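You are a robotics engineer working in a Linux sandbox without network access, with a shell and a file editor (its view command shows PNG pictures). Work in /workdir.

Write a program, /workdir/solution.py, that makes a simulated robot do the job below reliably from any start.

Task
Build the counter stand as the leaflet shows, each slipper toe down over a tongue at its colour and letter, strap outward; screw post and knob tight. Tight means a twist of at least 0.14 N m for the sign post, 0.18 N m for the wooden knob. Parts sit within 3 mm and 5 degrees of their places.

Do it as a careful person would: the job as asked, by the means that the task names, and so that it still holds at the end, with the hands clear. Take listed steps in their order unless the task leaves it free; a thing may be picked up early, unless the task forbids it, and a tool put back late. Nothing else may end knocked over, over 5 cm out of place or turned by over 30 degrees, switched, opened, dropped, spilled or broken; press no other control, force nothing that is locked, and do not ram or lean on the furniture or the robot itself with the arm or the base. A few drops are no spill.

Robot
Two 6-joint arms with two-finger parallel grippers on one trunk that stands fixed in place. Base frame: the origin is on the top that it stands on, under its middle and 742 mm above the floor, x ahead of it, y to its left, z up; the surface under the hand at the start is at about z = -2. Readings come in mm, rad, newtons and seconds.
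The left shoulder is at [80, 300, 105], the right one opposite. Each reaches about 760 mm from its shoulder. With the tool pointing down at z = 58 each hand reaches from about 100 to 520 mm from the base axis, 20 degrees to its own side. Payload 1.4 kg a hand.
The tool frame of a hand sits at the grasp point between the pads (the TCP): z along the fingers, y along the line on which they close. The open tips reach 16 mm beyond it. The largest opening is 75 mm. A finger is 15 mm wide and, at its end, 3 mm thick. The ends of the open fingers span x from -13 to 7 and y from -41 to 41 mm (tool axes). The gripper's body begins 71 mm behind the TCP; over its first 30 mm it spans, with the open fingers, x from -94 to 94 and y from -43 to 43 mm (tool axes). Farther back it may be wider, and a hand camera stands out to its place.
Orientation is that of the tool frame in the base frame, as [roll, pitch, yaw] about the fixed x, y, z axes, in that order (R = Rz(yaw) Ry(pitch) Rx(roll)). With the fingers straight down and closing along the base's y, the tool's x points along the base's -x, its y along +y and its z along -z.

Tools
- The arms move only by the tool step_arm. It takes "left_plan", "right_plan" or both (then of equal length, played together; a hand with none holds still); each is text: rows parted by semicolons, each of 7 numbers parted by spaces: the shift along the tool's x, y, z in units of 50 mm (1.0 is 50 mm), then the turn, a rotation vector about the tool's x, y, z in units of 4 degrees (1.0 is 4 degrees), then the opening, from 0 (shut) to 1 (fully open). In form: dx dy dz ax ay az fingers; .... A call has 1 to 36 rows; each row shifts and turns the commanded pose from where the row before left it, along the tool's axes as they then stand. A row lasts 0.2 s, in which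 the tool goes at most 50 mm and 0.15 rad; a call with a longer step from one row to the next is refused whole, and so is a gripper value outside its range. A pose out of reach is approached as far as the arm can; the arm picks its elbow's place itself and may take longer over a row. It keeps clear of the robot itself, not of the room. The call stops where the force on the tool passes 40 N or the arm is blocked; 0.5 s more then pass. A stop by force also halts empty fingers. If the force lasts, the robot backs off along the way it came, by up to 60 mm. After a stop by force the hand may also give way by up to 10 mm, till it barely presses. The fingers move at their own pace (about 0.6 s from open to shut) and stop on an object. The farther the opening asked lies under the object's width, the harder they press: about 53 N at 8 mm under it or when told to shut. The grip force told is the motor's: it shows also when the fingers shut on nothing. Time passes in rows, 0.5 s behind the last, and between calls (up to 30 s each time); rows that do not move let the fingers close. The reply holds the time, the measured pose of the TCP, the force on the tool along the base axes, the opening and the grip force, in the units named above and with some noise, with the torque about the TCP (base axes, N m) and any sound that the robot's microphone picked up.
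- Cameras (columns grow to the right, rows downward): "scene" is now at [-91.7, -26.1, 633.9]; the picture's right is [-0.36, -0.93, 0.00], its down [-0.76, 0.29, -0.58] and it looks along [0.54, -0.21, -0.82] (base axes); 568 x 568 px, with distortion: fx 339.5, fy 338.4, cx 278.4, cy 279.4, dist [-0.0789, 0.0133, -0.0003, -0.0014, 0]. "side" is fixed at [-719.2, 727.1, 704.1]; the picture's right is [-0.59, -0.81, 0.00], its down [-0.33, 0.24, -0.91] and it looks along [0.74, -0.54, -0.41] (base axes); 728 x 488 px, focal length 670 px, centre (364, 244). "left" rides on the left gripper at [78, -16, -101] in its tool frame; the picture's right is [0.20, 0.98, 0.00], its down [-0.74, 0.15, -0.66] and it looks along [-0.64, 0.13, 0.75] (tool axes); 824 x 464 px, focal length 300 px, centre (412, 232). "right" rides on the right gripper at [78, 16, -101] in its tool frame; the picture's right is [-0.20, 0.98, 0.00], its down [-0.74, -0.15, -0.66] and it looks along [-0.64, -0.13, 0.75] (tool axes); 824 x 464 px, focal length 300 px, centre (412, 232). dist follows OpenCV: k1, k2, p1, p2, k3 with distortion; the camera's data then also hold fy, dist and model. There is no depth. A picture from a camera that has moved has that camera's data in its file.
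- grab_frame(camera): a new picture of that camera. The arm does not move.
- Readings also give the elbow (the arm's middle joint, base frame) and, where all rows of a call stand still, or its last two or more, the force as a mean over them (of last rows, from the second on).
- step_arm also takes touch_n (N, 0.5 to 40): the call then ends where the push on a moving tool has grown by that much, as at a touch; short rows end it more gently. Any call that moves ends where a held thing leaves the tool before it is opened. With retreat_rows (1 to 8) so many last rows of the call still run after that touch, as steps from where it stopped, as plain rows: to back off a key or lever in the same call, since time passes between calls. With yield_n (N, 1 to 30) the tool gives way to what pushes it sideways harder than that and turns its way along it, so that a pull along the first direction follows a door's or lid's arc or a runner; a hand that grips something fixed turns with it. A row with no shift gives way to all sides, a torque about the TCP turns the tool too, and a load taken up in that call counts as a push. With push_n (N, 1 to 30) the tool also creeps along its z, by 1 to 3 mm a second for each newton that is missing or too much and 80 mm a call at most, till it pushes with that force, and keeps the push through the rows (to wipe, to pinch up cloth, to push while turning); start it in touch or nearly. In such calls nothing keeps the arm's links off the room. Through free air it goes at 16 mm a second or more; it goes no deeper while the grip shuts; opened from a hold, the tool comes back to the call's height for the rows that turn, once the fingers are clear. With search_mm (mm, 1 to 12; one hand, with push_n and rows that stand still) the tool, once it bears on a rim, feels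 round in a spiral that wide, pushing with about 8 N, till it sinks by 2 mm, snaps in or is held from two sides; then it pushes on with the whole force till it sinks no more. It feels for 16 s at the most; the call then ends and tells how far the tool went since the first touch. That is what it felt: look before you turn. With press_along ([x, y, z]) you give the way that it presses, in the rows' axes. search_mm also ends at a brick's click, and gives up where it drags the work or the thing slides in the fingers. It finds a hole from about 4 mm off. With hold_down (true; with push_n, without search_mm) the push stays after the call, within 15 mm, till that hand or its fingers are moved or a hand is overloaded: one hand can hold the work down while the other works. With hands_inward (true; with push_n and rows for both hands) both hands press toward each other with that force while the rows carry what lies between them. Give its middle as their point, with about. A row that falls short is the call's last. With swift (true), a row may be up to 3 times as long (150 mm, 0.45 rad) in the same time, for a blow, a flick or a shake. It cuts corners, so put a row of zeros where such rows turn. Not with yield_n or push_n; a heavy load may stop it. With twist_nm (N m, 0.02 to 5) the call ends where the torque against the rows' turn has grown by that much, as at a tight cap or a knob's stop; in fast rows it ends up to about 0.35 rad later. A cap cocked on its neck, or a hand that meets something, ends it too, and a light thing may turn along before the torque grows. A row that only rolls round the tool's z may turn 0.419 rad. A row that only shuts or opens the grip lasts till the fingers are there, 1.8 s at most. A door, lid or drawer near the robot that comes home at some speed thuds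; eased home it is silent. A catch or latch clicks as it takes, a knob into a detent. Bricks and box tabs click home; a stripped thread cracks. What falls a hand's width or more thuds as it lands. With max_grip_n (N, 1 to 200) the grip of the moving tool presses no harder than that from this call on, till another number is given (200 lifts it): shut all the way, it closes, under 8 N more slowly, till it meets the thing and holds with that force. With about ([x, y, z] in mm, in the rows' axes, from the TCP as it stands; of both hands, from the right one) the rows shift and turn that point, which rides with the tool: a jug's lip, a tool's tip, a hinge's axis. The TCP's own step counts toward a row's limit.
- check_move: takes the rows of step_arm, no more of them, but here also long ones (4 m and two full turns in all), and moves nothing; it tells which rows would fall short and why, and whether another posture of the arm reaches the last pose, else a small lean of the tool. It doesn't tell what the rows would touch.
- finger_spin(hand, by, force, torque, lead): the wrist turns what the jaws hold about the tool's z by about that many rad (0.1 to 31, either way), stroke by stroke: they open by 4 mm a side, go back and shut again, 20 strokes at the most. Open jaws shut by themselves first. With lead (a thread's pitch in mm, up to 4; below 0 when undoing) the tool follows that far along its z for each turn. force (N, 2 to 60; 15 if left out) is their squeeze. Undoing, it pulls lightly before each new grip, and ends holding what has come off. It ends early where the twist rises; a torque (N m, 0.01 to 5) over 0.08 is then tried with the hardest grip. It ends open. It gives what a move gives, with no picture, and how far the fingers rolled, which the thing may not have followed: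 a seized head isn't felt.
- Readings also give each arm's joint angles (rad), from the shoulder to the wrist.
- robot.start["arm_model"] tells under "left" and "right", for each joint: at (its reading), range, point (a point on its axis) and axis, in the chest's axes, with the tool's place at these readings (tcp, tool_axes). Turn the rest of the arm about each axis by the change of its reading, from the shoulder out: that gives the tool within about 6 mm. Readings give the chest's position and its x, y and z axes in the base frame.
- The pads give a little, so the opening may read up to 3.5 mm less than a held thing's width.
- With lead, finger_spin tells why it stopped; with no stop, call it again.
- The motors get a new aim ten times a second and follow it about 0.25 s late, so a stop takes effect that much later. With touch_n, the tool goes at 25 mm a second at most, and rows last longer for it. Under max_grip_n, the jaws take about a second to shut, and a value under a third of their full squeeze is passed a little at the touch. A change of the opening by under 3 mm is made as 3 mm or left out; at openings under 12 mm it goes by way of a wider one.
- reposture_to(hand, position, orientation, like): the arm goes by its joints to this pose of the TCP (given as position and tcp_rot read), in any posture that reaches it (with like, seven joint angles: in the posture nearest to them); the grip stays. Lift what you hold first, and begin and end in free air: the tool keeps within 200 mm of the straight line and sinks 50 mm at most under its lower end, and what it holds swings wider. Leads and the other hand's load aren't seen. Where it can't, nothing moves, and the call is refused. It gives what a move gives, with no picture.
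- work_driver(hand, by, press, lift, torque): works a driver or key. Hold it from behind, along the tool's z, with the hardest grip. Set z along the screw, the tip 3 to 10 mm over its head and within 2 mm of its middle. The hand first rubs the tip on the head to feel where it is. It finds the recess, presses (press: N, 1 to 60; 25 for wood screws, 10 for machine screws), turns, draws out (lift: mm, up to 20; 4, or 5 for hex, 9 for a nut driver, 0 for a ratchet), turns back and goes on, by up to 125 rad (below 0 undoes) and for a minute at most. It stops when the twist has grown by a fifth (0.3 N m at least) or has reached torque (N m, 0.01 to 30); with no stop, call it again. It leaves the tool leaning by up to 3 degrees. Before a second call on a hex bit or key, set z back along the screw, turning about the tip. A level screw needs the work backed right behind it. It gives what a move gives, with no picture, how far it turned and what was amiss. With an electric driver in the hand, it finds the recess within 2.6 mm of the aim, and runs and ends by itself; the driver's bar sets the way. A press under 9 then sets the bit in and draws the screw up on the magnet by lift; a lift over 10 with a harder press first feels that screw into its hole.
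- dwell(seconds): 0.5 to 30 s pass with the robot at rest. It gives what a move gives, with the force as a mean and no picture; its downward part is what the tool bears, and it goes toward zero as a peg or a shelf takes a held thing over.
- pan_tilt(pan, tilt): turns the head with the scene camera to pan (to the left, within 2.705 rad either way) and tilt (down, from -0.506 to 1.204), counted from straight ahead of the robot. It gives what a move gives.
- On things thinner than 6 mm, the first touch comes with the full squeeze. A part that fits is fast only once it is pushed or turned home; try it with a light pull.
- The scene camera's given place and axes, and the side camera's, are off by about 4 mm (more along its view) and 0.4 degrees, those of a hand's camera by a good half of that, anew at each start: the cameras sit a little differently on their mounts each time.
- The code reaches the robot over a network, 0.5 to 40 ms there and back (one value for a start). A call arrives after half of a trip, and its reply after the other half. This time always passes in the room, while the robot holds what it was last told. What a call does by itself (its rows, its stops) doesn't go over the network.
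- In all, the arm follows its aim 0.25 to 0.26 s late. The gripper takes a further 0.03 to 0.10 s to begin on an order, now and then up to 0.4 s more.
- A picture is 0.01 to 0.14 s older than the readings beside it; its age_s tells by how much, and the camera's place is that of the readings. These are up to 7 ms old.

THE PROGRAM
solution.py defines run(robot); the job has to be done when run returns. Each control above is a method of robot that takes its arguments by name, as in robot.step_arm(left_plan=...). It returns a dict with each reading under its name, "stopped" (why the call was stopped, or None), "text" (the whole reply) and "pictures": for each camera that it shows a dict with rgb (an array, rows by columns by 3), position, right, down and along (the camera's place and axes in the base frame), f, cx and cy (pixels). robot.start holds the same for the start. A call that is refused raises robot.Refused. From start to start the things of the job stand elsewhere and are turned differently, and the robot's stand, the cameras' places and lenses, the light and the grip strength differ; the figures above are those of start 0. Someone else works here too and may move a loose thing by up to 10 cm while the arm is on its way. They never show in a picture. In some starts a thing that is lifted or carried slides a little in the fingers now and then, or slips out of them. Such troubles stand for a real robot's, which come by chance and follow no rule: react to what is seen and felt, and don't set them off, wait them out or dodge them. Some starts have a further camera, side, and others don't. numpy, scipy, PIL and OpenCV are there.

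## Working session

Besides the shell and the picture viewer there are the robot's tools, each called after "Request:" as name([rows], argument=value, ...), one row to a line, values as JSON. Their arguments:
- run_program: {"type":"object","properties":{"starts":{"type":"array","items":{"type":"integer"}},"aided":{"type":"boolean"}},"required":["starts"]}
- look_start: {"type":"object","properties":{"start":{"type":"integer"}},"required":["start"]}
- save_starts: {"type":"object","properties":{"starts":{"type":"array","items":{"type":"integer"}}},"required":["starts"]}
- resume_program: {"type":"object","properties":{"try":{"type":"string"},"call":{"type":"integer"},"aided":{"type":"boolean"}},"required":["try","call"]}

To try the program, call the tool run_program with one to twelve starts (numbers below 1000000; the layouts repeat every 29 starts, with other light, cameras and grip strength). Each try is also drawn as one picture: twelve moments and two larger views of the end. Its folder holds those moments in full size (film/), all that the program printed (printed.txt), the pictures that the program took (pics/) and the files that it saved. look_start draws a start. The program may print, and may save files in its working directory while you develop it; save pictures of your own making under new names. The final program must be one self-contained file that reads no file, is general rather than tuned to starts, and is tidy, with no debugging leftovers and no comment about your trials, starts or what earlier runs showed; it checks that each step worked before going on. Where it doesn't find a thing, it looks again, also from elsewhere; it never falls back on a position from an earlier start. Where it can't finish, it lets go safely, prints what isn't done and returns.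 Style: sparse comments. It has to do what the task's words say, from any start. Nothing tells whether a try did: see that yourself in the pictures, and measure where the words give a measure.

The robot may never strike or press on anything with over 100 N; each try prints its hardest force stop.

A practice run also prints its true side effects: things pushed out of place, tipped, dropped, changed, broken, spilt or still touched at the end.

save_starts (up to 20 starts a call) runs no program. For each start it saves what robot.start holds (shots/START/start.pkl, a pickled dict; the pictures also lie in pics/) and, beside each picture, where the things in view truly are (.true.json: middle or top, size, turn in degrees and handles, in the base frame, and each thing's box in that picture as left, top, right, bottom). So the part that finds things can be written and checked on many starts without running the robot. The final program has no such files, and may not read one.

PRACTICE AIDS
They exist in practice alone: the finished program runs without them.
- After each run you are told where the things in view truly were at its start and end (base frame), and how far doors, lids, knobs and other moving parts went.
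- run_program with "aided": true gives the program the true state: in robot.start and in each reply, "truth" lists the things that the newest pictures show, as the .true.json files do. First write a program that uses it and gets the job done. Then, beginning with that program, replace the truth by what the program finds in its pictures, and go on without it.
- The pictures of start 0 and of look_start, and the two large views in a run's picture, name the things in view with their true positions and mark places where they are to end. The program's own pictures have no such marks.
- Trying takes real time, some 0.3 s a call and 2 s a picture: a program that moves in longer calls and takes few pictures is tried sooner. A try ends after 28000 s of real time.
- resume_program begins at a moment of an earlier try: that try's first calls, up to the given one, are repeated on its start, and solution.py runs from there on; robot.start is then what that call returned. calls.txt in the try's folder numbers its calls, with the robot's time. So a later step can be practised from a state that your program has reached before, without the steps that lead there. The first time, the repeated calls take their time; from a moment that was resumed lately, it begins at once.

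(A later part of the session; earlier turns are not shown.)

```bash
cd /workdir/dev; cat job.py; cat t15.py devtools.py
```

```text
# The leaflet's steps.

class Job(Carrier):
    def __init__(self, rig):
        super().__init__(rig)
        self.tongues, self.slippers = {}, {}

    def stand(self, k=0, r=0.0, z=0.0, turn=0.0):
        return self.rig.cal.base() @ pose(rz((60 * k + turn) * DEG), polar(60 * k * DEG) * r + z * UP)

    def hover(self, thing, goals, lo, hi, target=None):
        """Hold the thing over one of the goals with both cameras on it; lo and hi bound the part of it that matters."""
        for _ in range(3):
            goal, way = self.bring(thing, goals)
            arm = thing.hand
            low = goal.T @ inv(thing.grip)
            q = arm.chain.ik(np.array([shifted(low, goal.rise * UP), low, backed(low, way, 50)]))[0]
            self.travel(arm, q[0])
            self.watch(arm, at(thing.place, corners(lo, hi)), [thing.name, target and target.name], q)
            if target:
                self.rig.loosen(target, np.multiply(target.play[0], [0.6, 0.6, 0.1, 0.6, 0.4, 0.4]), target.play[1])
            self.check_held(thing, beside=target)
            if self.place_costs(arm, thing, inv(thing.grip)[None], np.array([thing.width]), [goal], 2)[0][0, 0] < 20:
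                return goal, way
        raise Trouble("the %s keeps shifting in the fingers" % thing.name)

    def move(self, thing, poses, pace):
        thing.hand.trace([T @ inv(thing.grip) for T in poses], pace)

    def mount(self, thing, T):
        """Measure where a part has come to rest on the stand."""
        thing.T, thing.mounted, thing.lost = T, True, False
        self.rig.loosen(thing, *thing.play)
        if not self.rig.observe(self.rig.arms, thing)[0] and not self.measure(thing, *thing.play):
            thing.mounted, thing.lost, thing.home = False, True, None
            raise Trouble("the %s did not stay in its place" % thing.name)
        note("MOUNTED", thing.name, untwist(inv(T) @ thing.T) * [1, 1, 1, 57, 57, 57])

    def set_tongue(self, k):
        goals = [self.goal(self.stand(k, SLOT_R, -17, turn), 38) for turn in (90, -90)]
        rack = self.rig.things["rack"]
        if k not in self.tongues or self.tongues[k] in rack.seats:
            self.tongues[k] = min(rack.seats, key=lambda tongue: self.pick_costs(tongue, goals)[0].min())
        if not self.tongues[k].mounted:
            self.insert(self.tongues[k], goals)
        self.rig.free_slots.remove(k)

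    def insert(self, tongue, goals):
        goal, way = self.hover(tongue, goals, [-18, 0, -18], [18, 0, 50])
        arm, tongue.home = tongue.hand, shifted(goal.T, -5 * UP)
        for attempt in range(10):
            mouth = shifted(goal.T, 17 * UP)
            self.move(tongue, [shifted(mouth, 9 * UP)], 5)
            arm.learn()
            self.check_held(tongue, STEADY)
            self.slot_in(tongue, shifted(goal.T, 17 * UP), attempt)
            note("slot", attempt, offset(tongue, mouth))
            if offset(tongue, mouth)[2] < -6:
                self.move(tongue, [shifted(mouth, -22 * UP)], 3)
                if offset(tongue, mouth)[2] < -13:
                    break
        else:
            raise Trouble("the %s does not go into its slot" % tongue.name)
        self.release(tongue, way)
        self.mount(tongue, shifted(goal.T, -5 * UP))

    def slot_in(self, tongue, mouth, attempt):
        """Drag one corner across the slot till it drops in, slide it to the slot's end and set the tongue upright."""
        arm, options = tongue.hand, []
        space = arm.space(hand_balls(arm.gap))
        for size in (1, 0.6, 0.25):
            for u, v in ((1, 1), (-1, -1), (1, -1), (-1, 1)):
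                corner = pose(p=[18 * u, 0, 0])
                way = [mouth @ pose(p=[x * u, y * v, z]) @ corner @ pose(ry(tilt * u * size * DEG) @ rx(-lean * v * size * DEG)) @ inv(corner)
                       for x, y, z, tilt, lean in ((-6, -5, 4, 9, 6), (-6, -4, -5, 9, 6), (-6, 4, -6, 9, 6), (2, -1, -7, 9, 0),
                                                   (3, 0, -7, 0, 0), (0, 0, -12, 0, 0))]
                q, room = arm.chain.ik(np.array(way) @ inv(tongue.grip))
                if room.min() > -0.01 and space.clearance(q, 10).min() > 4:
                    options.append(way)
            if options:
                break
        way = options[attempt % len(options)] if options else [shifted(mouth, z * UP) for z in (4, 0, -6, -12)]
        for part, pace in ((way[:2], 3), (way[2:3], 1.1), (way[3:], 2.2)):
            self.move(tongue, part, pace)

    def set_slipper(self, k):
        colour, foot = PLACES[k]
        if k not in self.slippers:
            pair = [t for t in self.rig.things.values() if isinstance(t, Slipper) and t.colour == colour]
            for slipper, side in zip(sorted(pair, key=lambda t: t.rightness), "LR"):
                self.slippers[PLACES.index((colour, side))] = slipper
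                slipper.rightness = 99 if side == "R" else -99
                slipper.wear(side)
        if not self.slippers[k].mounted:
            self.hang(self.slippers[k], k)

    def hang(self, slipper, k):
        tongue = self.tongues[k]
        upright = pose(axes([1, 0, 0], -UP))
        goals = [self.goal(self.stand(k, 62, 82 + early) @ upright, 114 - early, cost)
                 for early, cost in ((0, 0), (15, 1.5), (30, 3), (45, 4.5))]
        goal, way = self.hover(slipper, goals, [-25, 20, 10], [25, 125, 25], tongue)
        arm = slipper.hand

        def over(height, gap, lean=0.0):
            tip = at(inv(self.stand(k)), at(tongue.T, [0, 0, 122])) - [SLOT_R, 0, 100]
            toe = self.stand(k, SLOT_R, height) @ pose(ry(lean * DEG), tip * np.clip(height / 70, 0, 1))
            return toe @ upright @ pose(p=-at(slipper.strain, [0, 82, gap]))

        slipper.home = over(0, 20.5)
        for _ in range(5):
            self.move(slipper, [over(110, 25)], 4)
            arm.learn()
            self.check_held(slipper, STEADY, tongue)
            self.move(slipper, [over(103, 25), over(91, 25), over(83, 19), over(58, 19.5)], 2.5)
            miss = offset(slipper, over(58, 19.5))
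            note("threading", miss, arm.force)
            self.check_held(slipper, STEADY, tongue)
            miss = at(inv(over(58, 19.5)), at(slipper.place, [0, 57, 20])) - [0, 57, 20]
            note("threaded", miss)
            if miss[1] > -8 and abs(miss[2]) < 7:
                break
            arm.line(shifted(arm.T, (50 + miss[1]) * UP), 5)
        else:
            raise Trouble("the %s does not go over its tongue" % slipper.name)
        height = 114 - goal.rise
        self.move(slipper, [over((58 + height) / 2, 20), over(height + 1, 20.5)], 4)
        note("lowered", offset(slipper, over(0, 20.5)), arm.force)
        self.release(slipper, way)
        self.mount(slipper, over(0, 20.5))

    def seat(self, thing, goal, top, target=None):
        """Set the hole in the thing's underside over the pin that ends top above the goal."""
        arm = thing.hand
        for _ in range(8):
            self.move(thing, [shifted(goal.T, (top + 7) * UP)], 4)
            arm.learn()
            self.check_held(thing, STEADY, target)
            tip = shifted(goal.T, top * UP)
            arm.settle(shifted(tip, 2.5 * UP) @ inv(thing.grip), 0.8, thing.grip[:3, 3], 3)
            lead = np.zeros(3)
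            for _ in range(5):
                self.move(thing, [tip @ pose(p=lead - 6 * UP)], 1.3)
                miss = offset(thing, tip)
                note("seat", miss, lead, arm.force)
                if miss[2] < -2.5:
                    self.check_held(thing, STEADY, target)
                    note("seated?", offset(thing, shifted(goal.T, top * UP)))
                    if offset(thing, shifted(goal.T, top * UP))[2] < -2.5:
                        return
                    break
                lead = -unit(miss * [1, 1, 0] + 1e-6) * 2
        raise Trouble("the %s does not go onto its pin" % thing.name)

    def arc(self, arm, thing, A, G, gap):
        """The widest range of turns about the upright axis of A through which the arm can carry the grasp G."""
        angles = np.arange(-360, 361, 6) * DEG
        turns = np.tile(np.eye(4), (len(angles), 1, 1))
        turns[:, :3, :3] = spin(2, angles)
        q, room = arm.chain.ik(A @ turns @ G)
        ok = room > 0.07
        if ok.any():
            ok[ok] = arm.space(hand_balls(gap, 9), [thing.name], True).clearance(q[ok], 14) > 12
        runs, count = ndimage.label(ok)
        span = angles[runs == 1 + np.argmax(np.bincount(runs)[1:])] if count else [0.0]
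        return span[-1], span[0]

    def swing(self, arm, A, G, to, pace=0.135, **options):
        """Carry the grasp round the axis of A to that angle; tells why it stopped, and the angle reached."""
        def angle():
            return arm.turned + wrap(heading((inv(A) @ arm.T @ inv(G))[:3, 0]) - arm.turned)

        start = angle()
        stop = arm.through([A @ pose(rz(start + (to - start) * s)) @ G for s in eased(abs(to - start), pace)], **options)
        arm.turned = (start + to) / 2
        arm.turned = angle()
        return stop, arm.turned

    def make_room(self, arm, A, G, hi, lo):
        q = arm.chain.ik(np.array([A @ pose(rz(a)) @ G for a in np.linspace(hi, lo, 12)]))[0]
        if ball_gaps(*arm.balls(q), *arm.other.balls()).min() < 30:
            arm.other.park()

    def start_thread(self, thing, top, target=None):
        """Set the thing on the threaded pin that ends at the height top and turn it till it holds."""
        goals = [self.goal(self.stand(z=top - 6, turn=a), 26, twist=70 * DEG) for a in range(0, 360, 15)]
        goal, way = self.hover(thing, goals, [-13, -13, -20 if target is None else -110], [13, 13, 60 if target is None else 28], target)
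        arm = thing.hand
        for _ in range(4):
            self.seat(thing, goal, 6, target)
            G = inv(thing.grip)
            hi, lo = self.arc(arm, thing, goal.T, G, thing.width + 12)
            lo = -max((-lo) % (2 * np.pi) if (-lo) % (2 * np.pi) < hi - lo + 0.5 else 0, 60 * DEG)
            self.make_room(arm, goal.T, G, 0, lo)
            arm.turned = 0
            self.swing(arm, shifted(goal.T, -3 * UP), G, lo, 0.1)
            before = offset(thing, goal.T)[2]
            arm.line(shifted(arm.T, 8 * UP), 2)
            rose = offset(thing, goal.T)[2] - before
            note("thread", lo / DEG, before, rose, arm.force)
            if rose < 2.5:
                arm.anchor()
                self.release(thing, way, opening(thing.width))
                thing.T, thing.mounted = self.stand(z=top - 7), True
                return
            self.swing(arm, goal.T, G, 0, 0.1)
        raise Trouble("the thread of the %s does not catch" % thing.name)

    def screw_tight(self, thing, home, height, torque):
        rig, width, A = self.rig, thing.widths[0], self.stand(z=home + 2)
        grasps = [G for G, _, _ in fan([0, 0, height], [0, 1, 0], -UP, thing.swings, width)]
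        options = [(arm, G, *self.arc(arm, thing, A, G, width + 18)) for arm in rig.arms for G in grasps]
        arm, G, hi, lo = max(options, key=lambda o: o[2] - o[3])
        note("SCREW", arm.name, G[:3, 2], hi / DEG, lo / DEG)
        if hi - lo < 25 * DEG:
            raise Trouble("no room to turn the %s" % thing.name)
        self.make_room(arm, A, G, hi, lo)
        arm.opening, arm.turned = width + 18, (hi + lo) / 2
        self.approach(arm, A @ pose(rz(arm.turned)) @ G, 0)
        rig.loosen(thing, [0.2, 0.2, 2, 0.1, 0.1, 0.1])
        rig.observe([arm], thing)
        arm.line(A @ pose(rz(arm.turned)) @ G, 10)
        start, total, stops = at(inv(self.stand()), thing.T[:3, 3])[2], 0.0, 0
        while stops < 2:
            if total > 12 * 2 * np.pi:
                raise Trouble("the %s does not get tight" % thing.name)
            A = self.stand(z=max(home, start - total * 1.25 / (2 * np.pi)))
            self.swing(arm, A, G, hi)
            arm.learn()
            arm.jaws(0, max_grip_n=200)
            stop, reached = self.swing(arm, A, G, lo, twist_nm=torque)
            total += max(hi - reached, 0.3)
            stops = stops + 1 if stop and (not stops or hi - reached < 30 * DEG) else 0
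            note("stroke", total / 2 / np.pi, stop, (hi - reached) / DEG, arm.gap, arm.torque, arm.force)
            arm.jaws(width + 18)
        thing.T = self.stand(z=home)
        self.swing(arm, A, G, (hi + lo) / 2)
        self.withdraw(arm, 0)
        self.mount(thing, thing.T)

    def thread_sign(self, sign, post):
        goals = [self.goal(self.stand(z=192, turn=a), 76, 0 if a % 180 == 0 else 1.5) for a in range(0, 360, 30)]
        goal, way = self.hover(sign, goals, [-40, -10, -110], [40, 10, 50], post)
        sign.home = shifted(goal.T, -2 * UP)
        self.seat(sign, goal, 59, post)
        for _ in range(4):
            self.move(sign, [shifted(goal.T, -2 * UP)], 4)
            note("sign down", offset(sign, goal.T), sign.hand.force)
            if offset(sign, goal.T)[2] < 3:
                break
        self.release(sign, way)
        self.mount(sign, shifted(goal.T, -2 * UP))

    def align_sign(self, sign):
        rig = self.rig
        for _ in range(8):
            off = wrap(2 * heading((inv(self.stand()) @ sign.T)[:3, 0])) / 2
            note("sign off", off / DEG)
            if abs(off) < 1.5 * DEG:
                return
            for share in (1, 0.5, 0.25):
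                stages = [sign.T @ pose(rz(-off * share * s)) for s in (0, 0.5, 1)]
                prices = [[price(arm, sign, T @ sign.grasps, sign.widths, 0) for T in stages] for arm in rig.arms]
                total = np.array([sum(cost for cost, _ in p) for p in prices]) + sign.costs + np.where(sign.widths > 30, np.inf, 0)
                if np.isfinite(total.min()):
                    break
            else:
                break
            k, g = np.unravel_index(total.argmin(), total.shape)
            arm, G = rig.arms[k], sign.grasps[g]
            arm.opening = opening(20)
            self.approach(arm, sign.T @ G, prices[k][0][1][g])
            rig.observe([arm], sign)
            A = sign.T
            if self.close_on(arm, A @ G, prices[k][0][1][g], 20, sign):
                arm.turned = 0
                sign.T = A @ pose(rz(self.swing(arm, A, G, -off * share, 0.06)[1]))
                arm.jaws(opening(20))
                self.withdraw(arm, prices[k][2][1][g])
            self.mount(sign, sign.T)
        raise Trouble("the sign is not square to its place")

    def set_post(self):
        post = self.rig.things["post"]
        if not post.mounted:
            self.start_thread(post, 12)
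        self.screw_tight(post, 0, 174, 0.24)

    def set_sign(self):
        sign = self.rig.things["sign"]
        if not sign.mounted:
            self.thread_sign(sign, self.rig.things["post"])
        self.align_sign(sign)

    def set_knob(self):
        knob, sign = self.rig.things["knob"], self.rig.things["sign"]
        if not knob.mounted:
            self.start_thread(knob, 251, sign)
        self.screw_tight(knob, 240, 22, 0.24)

    def steps(self):
        yield "looking over the table", self.survey, ()
        for k in sorted(range(6), key=lambda k: -self.stand(k, SLOT_R)[0, 3]):
            yield "the tongue at %s %s" % PLACES[k], self.set_tongue, (k,)
        for k in (4, 5, 0, 1, 2, 3):
            yield "the slipper at %s %s" % PLACES[k], self.set_slipper, (k,)
        yield "the post", self.set_post, ()
        yield "the sign", self.set_sign, ()
        yield "the knob", self.set_knob, ()

    def recover(self):
        """Free the hands, and see where a part that has left them has got to."""
        for arm in self.rig.arms:
            if arm.space().clearance(arm.q)[0] < 4:
                if arm.held:
                    self.withdraw(arm, 1)
                else:
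                    arm.jaws(max(arm.opening, arm.gap + 10))
                    self.withdraw(arm, 0)
        for thing in self.loose():
            if thing.lost and thing.source is not None:
                last, source, thing.source = thing.T, thing.source, None
                if thing.home is not None and np.hypot(*(last - thing.home)[:2, 3]) < 15:
                    with suppress(Trouble):
                        self.mount(thing, thing.home)
                elif np.hypot(*(last - source)[:2, 3]) < 15 and not thing.fallen:
                    thing.T, thing.lost = source, False
                    thing.lost = not self.measure(thing, [2, 2, 1, 1.5, 1.5, 3])
                if thing.lost:
                    thing.fallen = True
                    thing.T = pose(p=[*at(last, thing.middle)[:2], self.level(last[:3, 3]) + 20]) @ pose(thing.rests[-1][:3, :3]) @ pose(p=-thing.middle)

    def attempt(self, step, arguments):
        for k in range(6):
            try:
                if k:
                    self.recover()
                for arm in self.rig.arms:
                    if k in (2, 4) and arm.held:
                        self.put_down(arm.held)
                return step(*arguments)
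            except (Trouble, self.rig.robot.Refused) as trouble:
                note("TROUBLE", trouble)
                reason = str(trouble)
        return reason

    def clear_hands(self):
        with suppress(Trouble, self.rig.robot.Refused):
            self.recover()
        for arm in sorted(self.rig.arms, key=lambda arm: not arm.held):
            with suppress(Trouble, self.rig.robot.Refused):
                if arm.held:
                    self.put_down(arm.held)
                arm.park()


def run(robot):
    job, reason = Job(Rig(robot)), None
    for name, step, arguments in job.steps():
        reason = reason or job.attempt(step, arguments)
        if reason:
            print("Not done:", name)
    job.clear_hands()
    print("Stopped: " + reason if reason else "The stand is built.")
def true(rig, key=''):
    robot = rig.robot
    if not robot.start.get('truth') and not robot.truth: return
    B = rig.cal.base(); rig.call('pan_tilt', pan=heading(B[:3, 3]), tilt=.8); robot.grab_frame(camera='scene')
    if tget('base'): rig.B0 = shifted(tpose(tget('base')[0]), [0, 0, 8])
    for t in tget(key) if hasattr(rig, 'B0') else []:
        p = at(inv(rig.B0), t['centre'])
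        if np.hypot(*p[:2]) < 130:
            k = round(heading(p) / DEG / 60) % 6; p = rz(-k * 60 * DEG) @ p if np.hypot(*p[:2]) > 30 else p
            note('TRUE', t['name'], k, p, 'yaw', (t['yaw'] - heading(rig.B0[:3, 0]) / DEG + 15) % 30 - 15, 'tilt', t['tilt'])
def run(robot):
    rig = restore(robot) if '_CP' in globals() else Rig(robot)
    job = Job(rig); done = getattr(rig, 'done', 0); th = rig.things
    job.tongues, job.slippers = ({k: th[n] for k, n in d.items()} for d in getattr(rig, 'jobstate', ({}, {})))
    for i, (name, step, a) in enumerate(job.steps()):
        if i < done: continue
        rig.tag, rig.done, rig.jobstate = name, i, [{k: t.name for k, t in d.items()} for d in (job.tongues, job.slippers)]
        checkpoint(rig, '%s cpu %d' % (name, time.process_time()))
        reason = job.attempt(step, a)
        if i > 5: true(rig, name.split()[1] if i > 12 or i == 6 else name.split()[3])
        if reason: print('STOP', name, reason); break
    job.clear_hands(); note('END'); true(rig)

# ---- development only ----
import pickle, os, time, traceback
_LOG = open('log.txt', 'w'); _RIG = []
def _f(x):
    if isinstance(x, np.ndarray): return '[' + ' '.join(('%.1f' if np.abs(x).max() > 1.01 else '%.2f') % v for v in x.ravel()) + ']'
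    if isinstance(x, (float, np.floating)): return '%.2f' % x
    return str(x)
def note(*a):
    _LOG.write('%6.1f ' % (_RIG[0].reply['time_s'] if _RIG else 0) + ' '.join(map(_f, a)) + '\n'); _LOG.flush()
class _Count:
    def __init__(s, r): s._r = r; s.n = 0; s.truth = r.start.get('truth'); s.start = r.start; s.Refused = r.Refused
    def __getattr__(s, k):
        f = getattr(s._r, k)
        def g(**a):
            s.n += 1
            r = f(**a)
            if r.get('truth'): s.truth = r['truth']
            for key in r:
                if key not in s.start and not any(w in key for w in ('mean force', 'joints allow', 'taken', 'truth', 'in reach')): note('   reply:', key, r[key])
            return r
        return g
_init = Rig.__init__
def _init2(self, robot, pics=None):
    robot = _Count(robot)
    if pics: robot.start = dict(robot.start, pictures={k: dict(p, rgb=np.full(p['rgb'], 99, np.uint8)) for k, p in pics.items()})
    _init(self, robot); _RIG[:] = [self]; os.makedirs('views', exist_ok=True); self.tag = ''
Rig.__init__ = _init2
def _record(self, view, pic, arm):
    n = view.n = self.robot.n
    p = dict(pic); p['rgb'] = cv2.imencode('.jpg', p['rgb'], [cv2.IMWRITE_JPEG_QUALITY, 98, cv2.IMWRITE_JPEG_SAMPLING_FACTOR, cv2.IMWRITE_JPEG_SAMPLING_FACTOR_444])[1]
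    pickle.dump(dict(pic=p, T=view.T, cam=arm.name if arm else 'scene', base=self.cal.base(), tag=self.tag, truth=self.robot.truth, cast=arm.cast if arm else None,
        arms={a.name: dict(T=a.T, q=a.q, mount=a.mount(), gap=a.gap) for a in self.arms},
        things={k: dict(T=t.T, grip=t.grip, hand=t.hand.name if t.hand else None, foot=getattr(t, 'foot', None)) for k, t in self.things.items()}), open('views/%04d.pkl' % n, 'wb'))
    note('  pic', n, arm.name if arm else 'scene', self.tag)
Rig.record = _record
def tget(n): return [t for t in _RIG[0].robot.truth if n in t['name']]
def tpose(t): return pose(rz(t['yaw'] * DEG), t['centre'])
def safe(f):
    def g(robot):
        try: f(robot)
        except BaseException:
            t = traceback.format_exc(); note(t); print('CRASH', t[-400:])
    return g
_send = Arm.send; _SENDS = open('sends.pkl', 'wb')
def _send2(self, aims, rest=1, **o):
    a0, r0 = self.aim.copy(), self.reading.copy()
    r = _send(self, aims, rest, **o)
    pickle.dump(dict(arm=self.name, n=self.rig.robot.n, a0=a0, r0=r0, aims=np.array(aims), aim=self.aim, reading=self.reading, F=self.force, M=self.torque, o=o, stop=r, text=self.rig.reply['text'], gap=self.gap), _SENDS); _SENDS.flush()
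    return r
Arm.send = _send2

def _state(o, skip): return {k: v for k, v in vars(o).items() if k not in skip}
def checkpoint(rig, label=''):
    d = dict(cal=vars(rig.cal), rig=_state(rig, ('robot', 'cal', 'arms', 'things', 'reply', 'resting', 'views')),
             arms=[dict(_state(a, ('rig', 'chain', 'motors', 'drive', 'blank', 'held')), drive=vars(a.drive)) for a in rig.arms],
             things={k: dict(_state(t, ('outline', 'hand', 'hands', 'grasps', 'widths', 'costs', 'pieces', 'points', 'bulk', 'cloud', 'kinds')), kind=type(t).__name__, seats={o.name: T for o, T in t.seats.items()}, hand=t.hand and t.hand.name) for k, t in rig.things.items()})
    pickle.dump(d, open('cp%d.pkl' % rig.robot.n, 'wb')); note('CHECKPOINT', rig.robot.n, label)
def restore(robot):
    import base64, zlib
    d = pickle.loads(zlib.decompress(base64.b64decode(_CP))); rig = Rig(robot, d['pics']); rig.robot.n = d['n']; rig.robot.truth = rig.robot.truth or []
    vars(rig.cal).update(d['cal']); vars(rig).update(d['rig'])
    for a, s in zip(rig.arms, d['arms']): vars(a.drive).update(s.pop('drive')); vars(a).update(s); a.set_limits(); a.chain.stance = a.stance(); note('restored', a.name, (a.reading - (a.read(robot.start) or a.reading)) * 1000)
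    for k, s in d['things'].items():
        kind, hand = s.pop('kind'), s.pop('hand')
        t = rig.things[k]; seats = s.pop('seats')
        vars(t).update(s)
        if kind == 'Slipper': t.wear(t.foot)
        if kind == 'Rack': t.fill({rig.things[n]: T for n, T in seats.items()})
        if hand: t.hand = rig.arms[hand == 'right']; t.hand.held = t
    return rig
```

```bash
cd /workdir/dev; cat scout.py geo.py plan.py
```

```text
# Finding the things: roughly with the head's camera, then closely with a hand's.

class Scout:
    def __init__(self, rig):
        self.rig = rig

    def scene(self, pan, tilt=0.85):
        rig = self.rig
        rig.call("pan_tilt", pan=float(pan), tilt=float(tilt))
        pic = rig.robot.grab_frame(camera="scene")["pictures"]["scene"]
        view = View(pic)
        view.T = rig.head @ view.told
        view.arm, view.balls = None, tuple(map(np.concatenate, zip(*(arm.balls() for arm in rig.arms))))
        rig.record(view, pic, None)  # DEV
        return view

    def level(self, p):
        return self.rig.floor + BASE_H * (np.hypot(*at(inv(self.rig.cal.base()), p)[:2]) < BASE_R)

    def evidence(self, view, thing):
        """For each pixel, how much it speaks for or against the thing; other things and the robot tell nothing."""
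        rig, known = self.rig, view.hidden.astype(np.uint8)
        others = [t for t in rig.things.values() if t.T is not None and not t.lost and t is not thing]
        hulls = [at(t.place, P) for t in others if t not in thing.seats for _, P in t.pieces[:3]]
        hulls += [at(rig.cal.base(), patch(k, 94, 118, 24, 5)[0]) for k in range(6) if thing.colour in (PLACES[k][0], "wood")]
        for C in (at(inv(view.T), P) for P in hulls):
            view.hide(C, 2, known)
        C, radii = at(inv(view.T), view.balls[0]), view.balls[1]
        for uv, c, r in zip(view.pixels(C), C, radii):
            if c[2] > 60 and np.abs(uv).max() < 2000:
                cv2.circle(known, uv.astype(int).tolist(), int(view.f[0] * r / c[2]), 1, -1)
        spots = view.on_level(np.mgrid[0:view.w:8, 0:view.h:8].T, rig.floor + 20)
        near = np.min([np.linalg.norm(spots - arm.chain.foot, axis=1) for arm in rig.arms], 0) < 800 + 1.6 * thing.points[:, 2].max()
        near = cv2.resize(near.reshape(-(-view.h // 8), -1).astype(np.float32), (view.w, view.h))
        return np.where(known, 0, 2 * view.map(thing.colour) * near - 1).astype(np.float32)

    def seek(self, thing, view, around=None):
        """The best fit of the thing anywhere in the picture, or within around of its last place; None if it isn't there."""
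        evidence, tried, fits = self.evidence(view, thing), [], []
        if around:
            uv = view.project(at(thing.T, thing.middle) + corners([-1] * 3, [1] * 3) * (around + np.ptp(thing.points, axis=0).max() / 2))
            (u0, v0), (u1, v1) = np.clip([uv.min(0), uv.max(0)], 0, 9999).astype(int)
            window, evidence = evidence[v0:v1, u0:u1], np.minimum(evidence, 0)
            evidence[v0:v1, u0:u1] = window
        taken = [at(t.T, t.middle) for t in self.loose() if t.colour == thing.colour and t.rough and not t.lost and t is not thing]
        spread = [8, 8, 6, 10, 10, 8] if thing.fallen else [6, 6, 1, 0.1, 0.1, 8]
        for _, T in guesses(view, thing, evidence, thing.rests if thing.fallen else thing.rests[:1], self.level):
            middle = at(T, thing.middle)
            if around and np.linalg.norm(middle - at(thing.T, thing.middle)) > around or any(np.linalg.norm(middle - p) < 55 for p in taken):
                continue
            if len(tried) < (12 if thing.fallen else 4) and all(far > 20 or turn > 0.6 for far, turn in (apart(T, S) for S in tried)):
                tried.append(T)
                fit = self.rig.fit(thing, view, T, variance(spread, thing.level_axes(T)), 8 if view.arm else 3)
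                fit.value = agreement(view, thing, fit.T, evidence)[0] * fit.share
                fits.append(fit)
        note("  seek", thing.name, *("%.2f/%.2f" % (f.value, f.share) for f in fits))
        return max((fit for fit in fits if fit.share > 0.55 and fit.value > 0.18), key=lambda fit: fit.value, default=None)

    def put(self, thing, T):
        thing.T, thing.lost = T, False
        for tongue, seat in thing.seats.items():
            tongue.T, tongue.lost = T @ seat, False
        if isinstance(thing, Post) and not thing.fallen:
            self.rig.fixed["block"] = [drum(T, 36, -14, 0)]

    def locate(self, thing, views, around=None):
        fits = [(fit, view) for view in views for fit in [self.seek(thing, view, around)] if fit]
        if fits:
            fit, view = max(fits, key=lambda f: f[0].value)
            self.put(thing, fit.T)
            thing.rough = not view.arm or fit.value < 0.4 or np.linalg.norm(at(fit.T, thing.middle) - view.T[:3, 3]) > 430
            if not thing.rough:
                self.study(thing, view)
        return bool(fits)

    def study(self, thing, view):
        """What only shows from close by: a slipper's foot, the lean of each tongue, the top of a fallen sign."""
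        rig = self.rig
        if isinstance(thing, Slipper) and not thing.fallen:
            fits = {}
            for foot in "RL":
                thing.wear(foot)
                fits[foot] = rig.fit(thing, view, thing.T, variance([3, 3, 1.5, 0.3, 0.3, 3]))
            thing.rightness += fits["R"].sharp - fits["L"].sharp
            thing.wear("R" if thing.rightness > 0 else "L")
            thing.T = rig.fit(thing, view, thing.T, variance([3, 3, 0.5, 0.1, 0.1, 3])).T
            note("foot", thing.name, fits["R"].sharp, fits["L"].sharp, thing.T[:3, 3], view.T[:3, 3] - thing.T[:3, 3])
        for tongue, seat in thing.seats.items():
            upright = thing.T @ pose(p=[0, 40 * np.floor(seat[1, 3] / 40) + 20, 5])
            fits = [rig.fit(tongue, view, upright @ pose(rx(lean * DEG), [0, 0.15 * lean, 0]), variance([0.5, 1.2, 0.3, 0.7, 0.2, 0.3]), 4)
                    for lean in (-3, 0, 3)]
            tongue.T = max(fits, key=lambda fit: fit.met).T
            note("lean", tongue.name, *(fit.share for fit in fits), untwist(inv(upright) @ tongue.T) * [1, 1, 1, 57, 57, 57])
        if thing.seats:
            thing.fill({tongue: inv(thing.T) @ tongue.T for tongue in thing.seats})
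        if isinstance(thing, Sign) and thing.fallen:
            eye = at(inv(thing.T), view.T[:3, 3])
            P = np.mgrid[-38:39:2, 0:1, 28:40:2].reshape(3, -1).T + [0, 10 * np.sign(eye[1]), 0]
            poses = [thing.T, thing.T @ pose(ry(np.pi), 50 * UP)]
            pink = [sample(view.hsv[..., 1], view.project(at(T, P))[None]).mean() for T in poses]
            thing.T, thing.rough = poses[np.argmin(pink)], abs(unit(eye)[1]) < 0.35 or np.ptp(pink) < 0.02
            note("sign text", *pink)

    def views_of(self, thing, count=4, near=210, facing=None):
        """Pictures of the thing from a free hand, each from another side."""
        rig, used, steep = self.rig, [], 0.92 if isinstance(thing, Slipper) and not thing.mounted else 0.7
        points, middle = at(thing.T, corners(thing.points.min(0), thing.points.max(0))), at(thing.T, thing.middle)
        inner, names = at(thing.T, thing.points[::len(thing.points) // 24 + 1]), [t.name for t in (thing, *thing.seats)]
        for _ in range(count):
            options = []
            for arm in (arm for arm in rig.arms if not arm.held):
                q, C = (a[:400] for a in arm.viewpoints(points, near, 400, 22, 85, count=20000))
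                clear = arm.space(alone=not arm.other.held).clearance(q, 32) > 31 if len(q) else []
                q, eyes = q[clear], C[clear, :3, 3]
                far = np.linalg.norm(middle - eyes, axis=1)
                rays = (middle - eyes) / far[:, None]
                cost = far / 150 + np.abs(rays[:, 2] + steep) * 3 + travel(q, arm.q) / 1500
                cost += [4 * (1 - rig.visible(eye, inner, arm.other.balls(), names, thing.colour).mean()) for eye in eyes]
                cost += sum(3 * np.maximum(rays @ ray, 0) ** 4 for ray in used) + (0 if facing is None else 4 * np.abs(rays @ facing))
                options.append((cost.min(initial=99), arm, q, cost))
            for _, arm, q, cost in sorted(options, key=lambda o: o[0]):
                if len(q):
                    self.give_way(arm, q[cost.argmin()], 45)
                if arm.take_best(q, cost, 30):
                    view = arm.look()
                    rig.sight_base(view)
                    view.T = arm.camera()
                    used.append(unit(middle - view.T[:3, 3]))
                    yield view
                    break

    def give_way(self, arm, postures, gap):
        if not arm.other.held and ball_gaps(*arm.balls(postures), *arm.other.balls()).min() < gap:
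            arm.other.park()

    def loose(self):
        rack = self.rig.things["rack"]
        return [t for t in self.rig.things.values() if not (t.mounted or t.hand or t in rack.seats or isinstance(t, Leaflet))]

    def inspect(self, thing, around=130):
        for view in self.views_of(thing, 3, facing=thing.T[:3, 1] if thing.seats else None):
            for other in self.loose():
                if other.rough and other is not thing and isinstance(other, (Sign, Post, Knob)) and not other.lost:
                    if view.arm.frames(at(other.T, other.points)):
                        self.locate(other, [view], 40)
            leaflet = self.rig.things["leaflet"]
            if leaflet.rough and np.linalg.norm(leaflet.T[:3, 3] - view.T[:3, 3]) < 450:
                fit = self.rig.fit(leaflet, view, leaflet.T, variance([6, 6, 0.5, 0.1, 0.3, 1.5]), 10)
                note("leaflet", fit.met, fit.share, fit.x)
                if fit.met > 80 and fit.share > 0.5:
                    leaflet.T, leaflet.rough = fit.T, False
            if self.locate(thing, [view], around) and not thing.rough:
                if thing.fallen:
                    self.measure(thing, [4, 4, 4, 6, 6, 6], pose(p=thing.middle), [view])
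                return True
        thing.rough = thing.lost
        return False

    def measure(self, thing, spread, pivot=np.eye(4), views=(), count=1):
        """Settle the pose of a thing at rest by pictures from several sides."""
        self.rig.loosen(thing, spread, pivot)
        seen = sum(self.rig.sight(thing, view).ok for view in views)
        for view in self.views_of(thing, count + 2, 170):
            seen += self.rig.sight(thing, view).ok
            if seen >= count + len(views):
                break
        return seen > 0

    def overview(self):
        """Pictures of the whole table, with the free arms swung out of the way."""
        arms = [arm for arm in self.rig.arms if not arm.held]
        for arm in arms:
            arm.park()
            arm.follow([arm.q, np.array([-2.4 * arm.chain.side, 0.45, 0.75, 1.45, 0, 0])])
        views = [self.scene(pan) for pan in (0.8, 0, -0.8)]
        for arm in arms:
            arm.follow([arm.q, arm.parked()])
        return views

    def glance(self, thing):
        """See with the head's camera whether something has been moved."""
        view = self.scene(np.clip(heading(thing.T[:3, 3] + self.rig.cal.base()[:3, 3]), -0.8, 0.8))
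        for other in self.loose():
            fit = not other.lost and not other.fallen and self.seek(other, view, 140)
            if fit and fit.value > 0.3 and np.linalg.norm(at(fit.T, other.middle) - at(other.T, other.middle)) > 30:
                note("MOVED", other.name, fit.T[:3, 3] - other.T[:3, 3])
                self.put(other, fit.T)
                other.rough = True

    def find(self, thing):
        """Look where it was last known, then over the whole table with the head, then all over it with the hands."""
        thing.lost = True
        if thing.T is not None and self.inspect(thing, 250):
            return
        if thing.T is not None and self.locate(thing, self.overview()) and self.inspect(thing):
            return
        spots = np.array([[x, y, self.rig.floor] for x in (100, 400) for y in (-540, -320, -100, 100, 320, 540)])
        last = thing.T[:3, 3] if thing.T is not None else [0, 700 * np.sign(self.rig.cal.base()[1, 3]), 0]
        for spot in sorted(spots, key=lambda p: np.linalg.norm(p - last)):
            thing.T, thing.lost = pose(p=spot) @ thing.rests[-1], True
            if self.locate(thing, list(self.views_of(thing, 1, 360))) and self.inspect(thing):
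                return
        thing.T, thing.lost = None, True
        raise Trouble("the %s is nowhere to be seen" % thing.name)

    def survey(self):
        rig = self.rig
        for arm in rig.arms:
            arm.fold()
        views = self.overview()
        if not self.find_stand(views) and not self.find_stand([self.scene(pan, 0.7) for pan in (0.3, -0.3)]):
            raise Trouble("the base is nowhere to be seen")
        for thing in self.loose():
            thing.lost = not self.locate(thing, views)
        ends = np.vstack([at(T, corners(-half, half)) for group in rig.solids().values() for T, half, _ in group])
        rig.fixed["bounds"] = [box(pose(p=[ends[:, 0].max() + 150, 0, 400]), [100, 1200, 600])]
        for s in (1, -1):
            edge = max((s * ends[:, 1]).max(), 350)
            rig.fixed["bounds"] += [box(pose(p=[400, s * (edge + far), 0]), [800, 300, high]) for far, high in ((470, 120), (700, 900))]
        for arm in rig.arms[::-1]:
            arm.other.park()
            for gap in (75, 0):
                arm.jaws(gap)
                arm.fit_mount()
            before = rig.cal.base()
            rig.calibrate(arm, 6)
            change = rig.cal.base() @ inv(before)
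            rig.head = change @ rig.head
            for thing in self.loose() + [rig.things["leaflet"]]:
                if thing.T is not None:
                    self.put(thing, change @ thing.T)
        for thing in self.loose():
            self.make_sure(thing)

    def make_sure(self, thing):
        if thing.lost or thing.rough and not self.inspect(thing):
            self.find(thing)

    def find_stand(self, views):
        rig, plane, turns = self.rig, pose(p=[400, 0, BASE_H - 3]), np.arange(0, 360, 6) * DEG
        _, T, view = max(((*seek_base(view, plane, 400, turns, 4), view) for view in views), key=lambda f: f[0])
        fit = Fit(base_outline([]), view, T, variance([6, 6, 2, 0.3, 0.3, 4]), 3)
        if fit.share < 0.5:
            return False
        rig.cal.set_base(fit.T, [8, 8, 4, 0.03])
        value, T = max((seek_leaflet(view, rig.floor, rig.rng) for view in views), key=lambda f: f[0])
        note("stand", fit.share, "leaflet", value, T[:3, 3], heading(T[:3, 0]))
        if value > 0.18:
            rig.things["leaflet"].T, rig.things["leaflet"].rough = T, True
        return True
from contextlib import suppress

import cv2
import numpy as np
from scipy import ndimage, optimize
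from scipy.spatial.transform import Rotation as Rot

UP = np.array([0.0, 0.0, 1.0])
DEG = np.pi / 180


def unit(v):
    v = np.asarray(v, float)
    return v / np.linalg.norm(v)


def cross(a, b):
    return np.array([a[1] * b[2] - a[2] * b[1], a[2] * b[0] - a[0] * b[2], a[0] * b[1] - a[1] * b[0]])


def rot(v):
    if a < 1e-12:
        return np.eye(3)
    x, y, z = np.asarray(v) / a
    K = np.array([[0, -z, y], [z, 0, -x], [-y, x, 0]])
    return np.eye(3) + np.sin(a) * K + (1 - np.cos(a)) * K @ K


def rotvec(R):
    v = 0.5 * np.array([R[2, 1] - R[1, 2], R[0, 2] - R[2, 0], R[1, 0] - R[0, 1]])
    s, c = np.linalg.norm(v), 0.5 * (np.trace(R) - 1)
    if s < 1e-6:
        return v if c > 0 else Rot.from_matrix(R).as_rotvec()
    return v * (np.arctan2(s, c) / s)


def rz(a):
    return rot([0, 0, a])


def pose(R=None, p=None):
    T = np.eye(4)
    if R is not None:
        T[:3, :3] = R
    if p is not None:
        T[:3, 3] = p
    return T


def inv(T):
    return pose(T[:3, :3].T, -T[:3, :3].T @ T[:3, 3])


def at(T, p):
    return np.asarray(p, float) @ T[:3, :3].T + T[:3, 3]


def axes(z, y):
    z = unit(z)
    y = unit(y - np.dot(y, z) * z)
    return np.column_stack([cross(y, z), y, z])


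def wrap(a):
    return (a + np.pi) % (2 * np.pi) - np.pi


def rx(a):
    return rot([a, 0, 0])


def ry(a):
    return rot([0, a, 0])


def shifted(T, d):
    return pose(T[:3, :3], T[:3, 3] + d)


def heading(v):
    return float(np.arctan2(v[1], v[0]))


def polar(a):
    return np.array([np.cos(a), np.sin(a), 0.0])


def blend(A, B, t):
    return pose(rot(rotvec(B[:3, :3] @ A[:3, :3].T) * t) @ A[:3, :3], A[:3, 3] * (1 - t) + B[:3, 3] * t)


def apart(A, B):
    return float(np.linalg.norm(A[:3, 3] - B[:3, 3])), float(np.linalg.norm(rotvec(A[:3, :3] @ B[:3, :3].T)))
# Collision model and path search. The arm is a set of balls; things are boxes and upright drums.

def balls(a, b, r, n, r2=None):
    return np.column_stack([np.linspace(a, b, n), np.linspace(r, r if r2 is None else r2, n)])


def box(T, half):
    return T, np.array(half, float), False


def drum(T, radius, z0, z1):
    return T @ pose(p=[0, 0, (z0 + z1) / 2]), np.array([radius, radius, (z1 - z0) / 2]), True


def solid_distance(solid, P):
    T, half, round_ = solid
    d = np.abs((P - T[:3, 3]) @ T[:3, :3])
    if round_:
        d = np.stack([np.hypot(d[..., 0], d[..., 1]) - half[0], d[..., 2] - half[2]], -1)
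    else:
        d = d - half
    out = np.maximum(d, 0)
    return np.sqrt((out * out).sum(-1)) + np.minimum(d.max(-1), 0)


def ball_gaps(P, r, Q, s):
    return np.sqrt(np.maximum((P * P).sum(-1)[..., None] - 2 * P @ Q.T + (Q * Q).sum(-1), 0)) - r[:, None] - s


def ray_entry(solid, eye, D, grow):
    """Share of each ray eye + t D at which it enters the solid, or infinity."""
    T, half, round_ = solid
    o, d, half = (eye - T[:3, 3]) @ T[:3, :3], D @ T[:3, :3] + 1e-9, half + grow
    ends = np.sort([(-half - o) / d, (half - o) / d], 0)
    first, last = ends[0].max(1), ends[1].min(1)
    if round_:
        a, b = (d[:, :2] ** 2).sum(1), d[:, :2] @ o[:2]
        root = np.sqrt(np.maximum(b * b - a * (o[:2] @ o[:2] - half[0] ** 2), 0))
        first, last = np.maximum(first, (-b - root) / a), np.minimum(last, (root - b) / a)
    return np.where((first < last) & (last > 0), first, np.inf)


ARM_BALLS = {
    1: balls([0, 0, -220], [0, 0, 0], 45, 6, 55),
    2: np.vstack([balls([-200, 0, 0], [-170, 0, 0], 50, 2), balls([-130, 0, 0], [0, 0, 0], 38, 5, 42)]),
    3: np.array([[-35, 0, 35, 34], [0, 0, 65, 42], [0, 0, 0, 38]], float),
}


PALM_BALLS = np.vstack([balls([-44, 0, -140], [-44, 0, -108], 36, 2), balls([-24, -30, -84], [-24, 30, -84], 20, 3),
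                        balls([-64, -30, -84], [-64, 30, -84], 20, 3), balls([0, 0, -112], [55, 0, -104], 12, 4, 20),
                        [[82, -12, -105, 24], [82, 12, -105, 24]]])
FINGER_BALLS = np.vstack([balls([4, 1.5, 12], [2, 3, -10], 4.5, 4, 6), balls([-7, 1.5, 10], [-21, 3, -11], 4.5, 4, 6),
                          balls([-1, 5, -22], [-5, 10, -58], 9, 3, 15), balls([-25, 5, -22], [-58, 10, -66], 9, 4, 17),
                          [[-25, 10, -52, 14]]])


def hand_balls(gap, trim=0.0):
    finger = FINGER_BALLS + [0, gap / 2, 0, -trim]
    return np.vstack([PALM_BALLS, finger, finger * [1, -1, 1, 1]])


def arm_balls(chain, q, hand):
    Rs, ps = chain.frames(q)
    parts = [(Rs[j], ps[j], b) for j, b in ARM_BALLS.items()] + [(Rs[5] @ TOOL0, ps[5], hand)]
    P = np.concatenate([b[:, :3] @ np.swapaxes(R, -1, -2) + p[..., None, :] for R, p, b in parts], -2)
    return P, np.concatenate([b[:, 3] for _, _, b in parts])


class Space:
    """What one arm, with what it holds, has to keep clear of."""

    def __init__(self, chain, hand, solids, other, floor):
        self.chain, self.hand, self.solids, self.other, self.floor = chain, hand, solids, other, floor
        self.column = drum(pose(p=chain.foot), 70, -20, 150)
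        self.middles = np.array([s[0][:3, 3] for s in solids])
        self.sizes = np.array([[np.linalg.norm(s[1])] for s in solids])

    def gaps(self, q, cap=60.0):
        """For each posture, each ball's distance to the nearest thing, followed by its height over the table."""
        P, r = arm_balls(self.chain, np.atleast_2d(q), self.hand)
        d = np.full(P.shape[:2], float(cap))
        flat, radii, best = P.reshape(-1, 3), np.tile(r, len(P)), d.reshape(-1)
        lo, hi = (flat - radii[:, None]).min(0) - cap, (flat + radii[:, None]).max(0) + cap
        for k in np.flatnonzero(((self.middles + self.sizes > lo) & (self.middles - self.sizes < hi)).all(1)):
            off = flat - self.middles[k]
            near = np.flatnonzero(np.einsum("ij,ij->i", off, off) < (self.sizes[k] + radii + cap) ** 2)
            if len(near):
                best[near] = np.minimum(best[near], solid_distance(self.solids[k], flat[near]) - radii[near])
        n = len(self.hand)
        own = (np.linalg.norm(P[:, -n:, None] - P[:, None, :5], axis=-1) - r[:5]).min(2)
        d[:, -n:] = np.minimum(d[:, -n:], np.minimum(own, solid_distance(self.column, P[:, -n:])) - r[-n:])
        if self.other is not None:
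            d = np.minimum(d, ball_gaps(P, r, *self.other).min(2) - 6)
        return np.hstack([d, P[..., 2] - self.floor - r])

    def clearance(self, q, cap=60.0):
        return self.gaps(q, cap).min(1)

    def free(self, a, b, margin, ends):
        q = np.linspace(a, b, int(travel(a, b) / 9) + 2)
        need = np.repeat([margin, 2.5 * margin], len(ends[0][1]) // 2)
        for end, has in ends:
            need = np.minimum(need, has - 1 + 0.12 * travel(q, end)[:, None])
        return all((self.gaps(q[k::4], margin + 1) >= need[k::4]).all() for k in range(min(4, len(q))))

    def path(self, a, b, margin, rounds=500):
        ends = [(q, self.gaps(q)[0]) for q in (a, b)]
        if self.free(a, b, margin, ends):
            return [a, b]
        rng = np.random.default_rng(0)
        trees = [([a], [-1]), ([b], [-1])]
        lo = np.maximum(np.minimum(a, b) - [0.7, 0.9, 0.9, 1.0, 0.7, 0.7], self.chain.lo + 0.03)
        hi = np.minimum(np.maximum(a, b) + [0.7, 0.3, 0.7, 0.7, 0.7, 0.7], self.chain.hi - 0.03)

        def grow(tree, goal, steps):
            nodes, parents = tree
            k = int(np.argmin(travel(np.array(nodes), goal)))
            for _ in range(steps):
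                far = travel(nodes[k], goal)
                q = nodes[k] + (goal - nodes[k]) * min(1, 90 / max(far, 1e-6))
                if self.chain.ik(self.chain.fk(q))[1] < 0 or not self.free(nodes[k], q, margin, ends):
                    break
                nodes.append(q)
                parents.append(k)
                k = len(nodes) - 1
                if far <= 90:
                    return k, True
            return k, False

        def branch(tree, k):
            return [] if k < 0 else branch(tree, tree[1][k]) + [tree[0][k]]

        for i in range(rounds):
            one, two = trees[i % 2], trees[1 - i % 2]
            k, _ = grow(one, rng.uniform(lo, hi), 3)
            m, met = grow(two, one[0][k], 40)
            if met:
                way = branch(one, k) + branch(two, m)[::-1]
                return self.shorten(way[::-1] if i % 2 else way, margin, ends)
        return None

    def shorten(self, way, margin, ends):
        out, i = [way[0]], 0
        while i < len(way) - 1:
            i = next((j for j in range(len(way) - 1, i + 1, -1) if self.free(way[i], way[j], margin, ends)), i + 1)
            out.append(way[i])
        return out


def travel(a, b):
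    return np.linalg.norm((a - b) * [480, 450, 380, 240, 180, 110], axis=-1)
```

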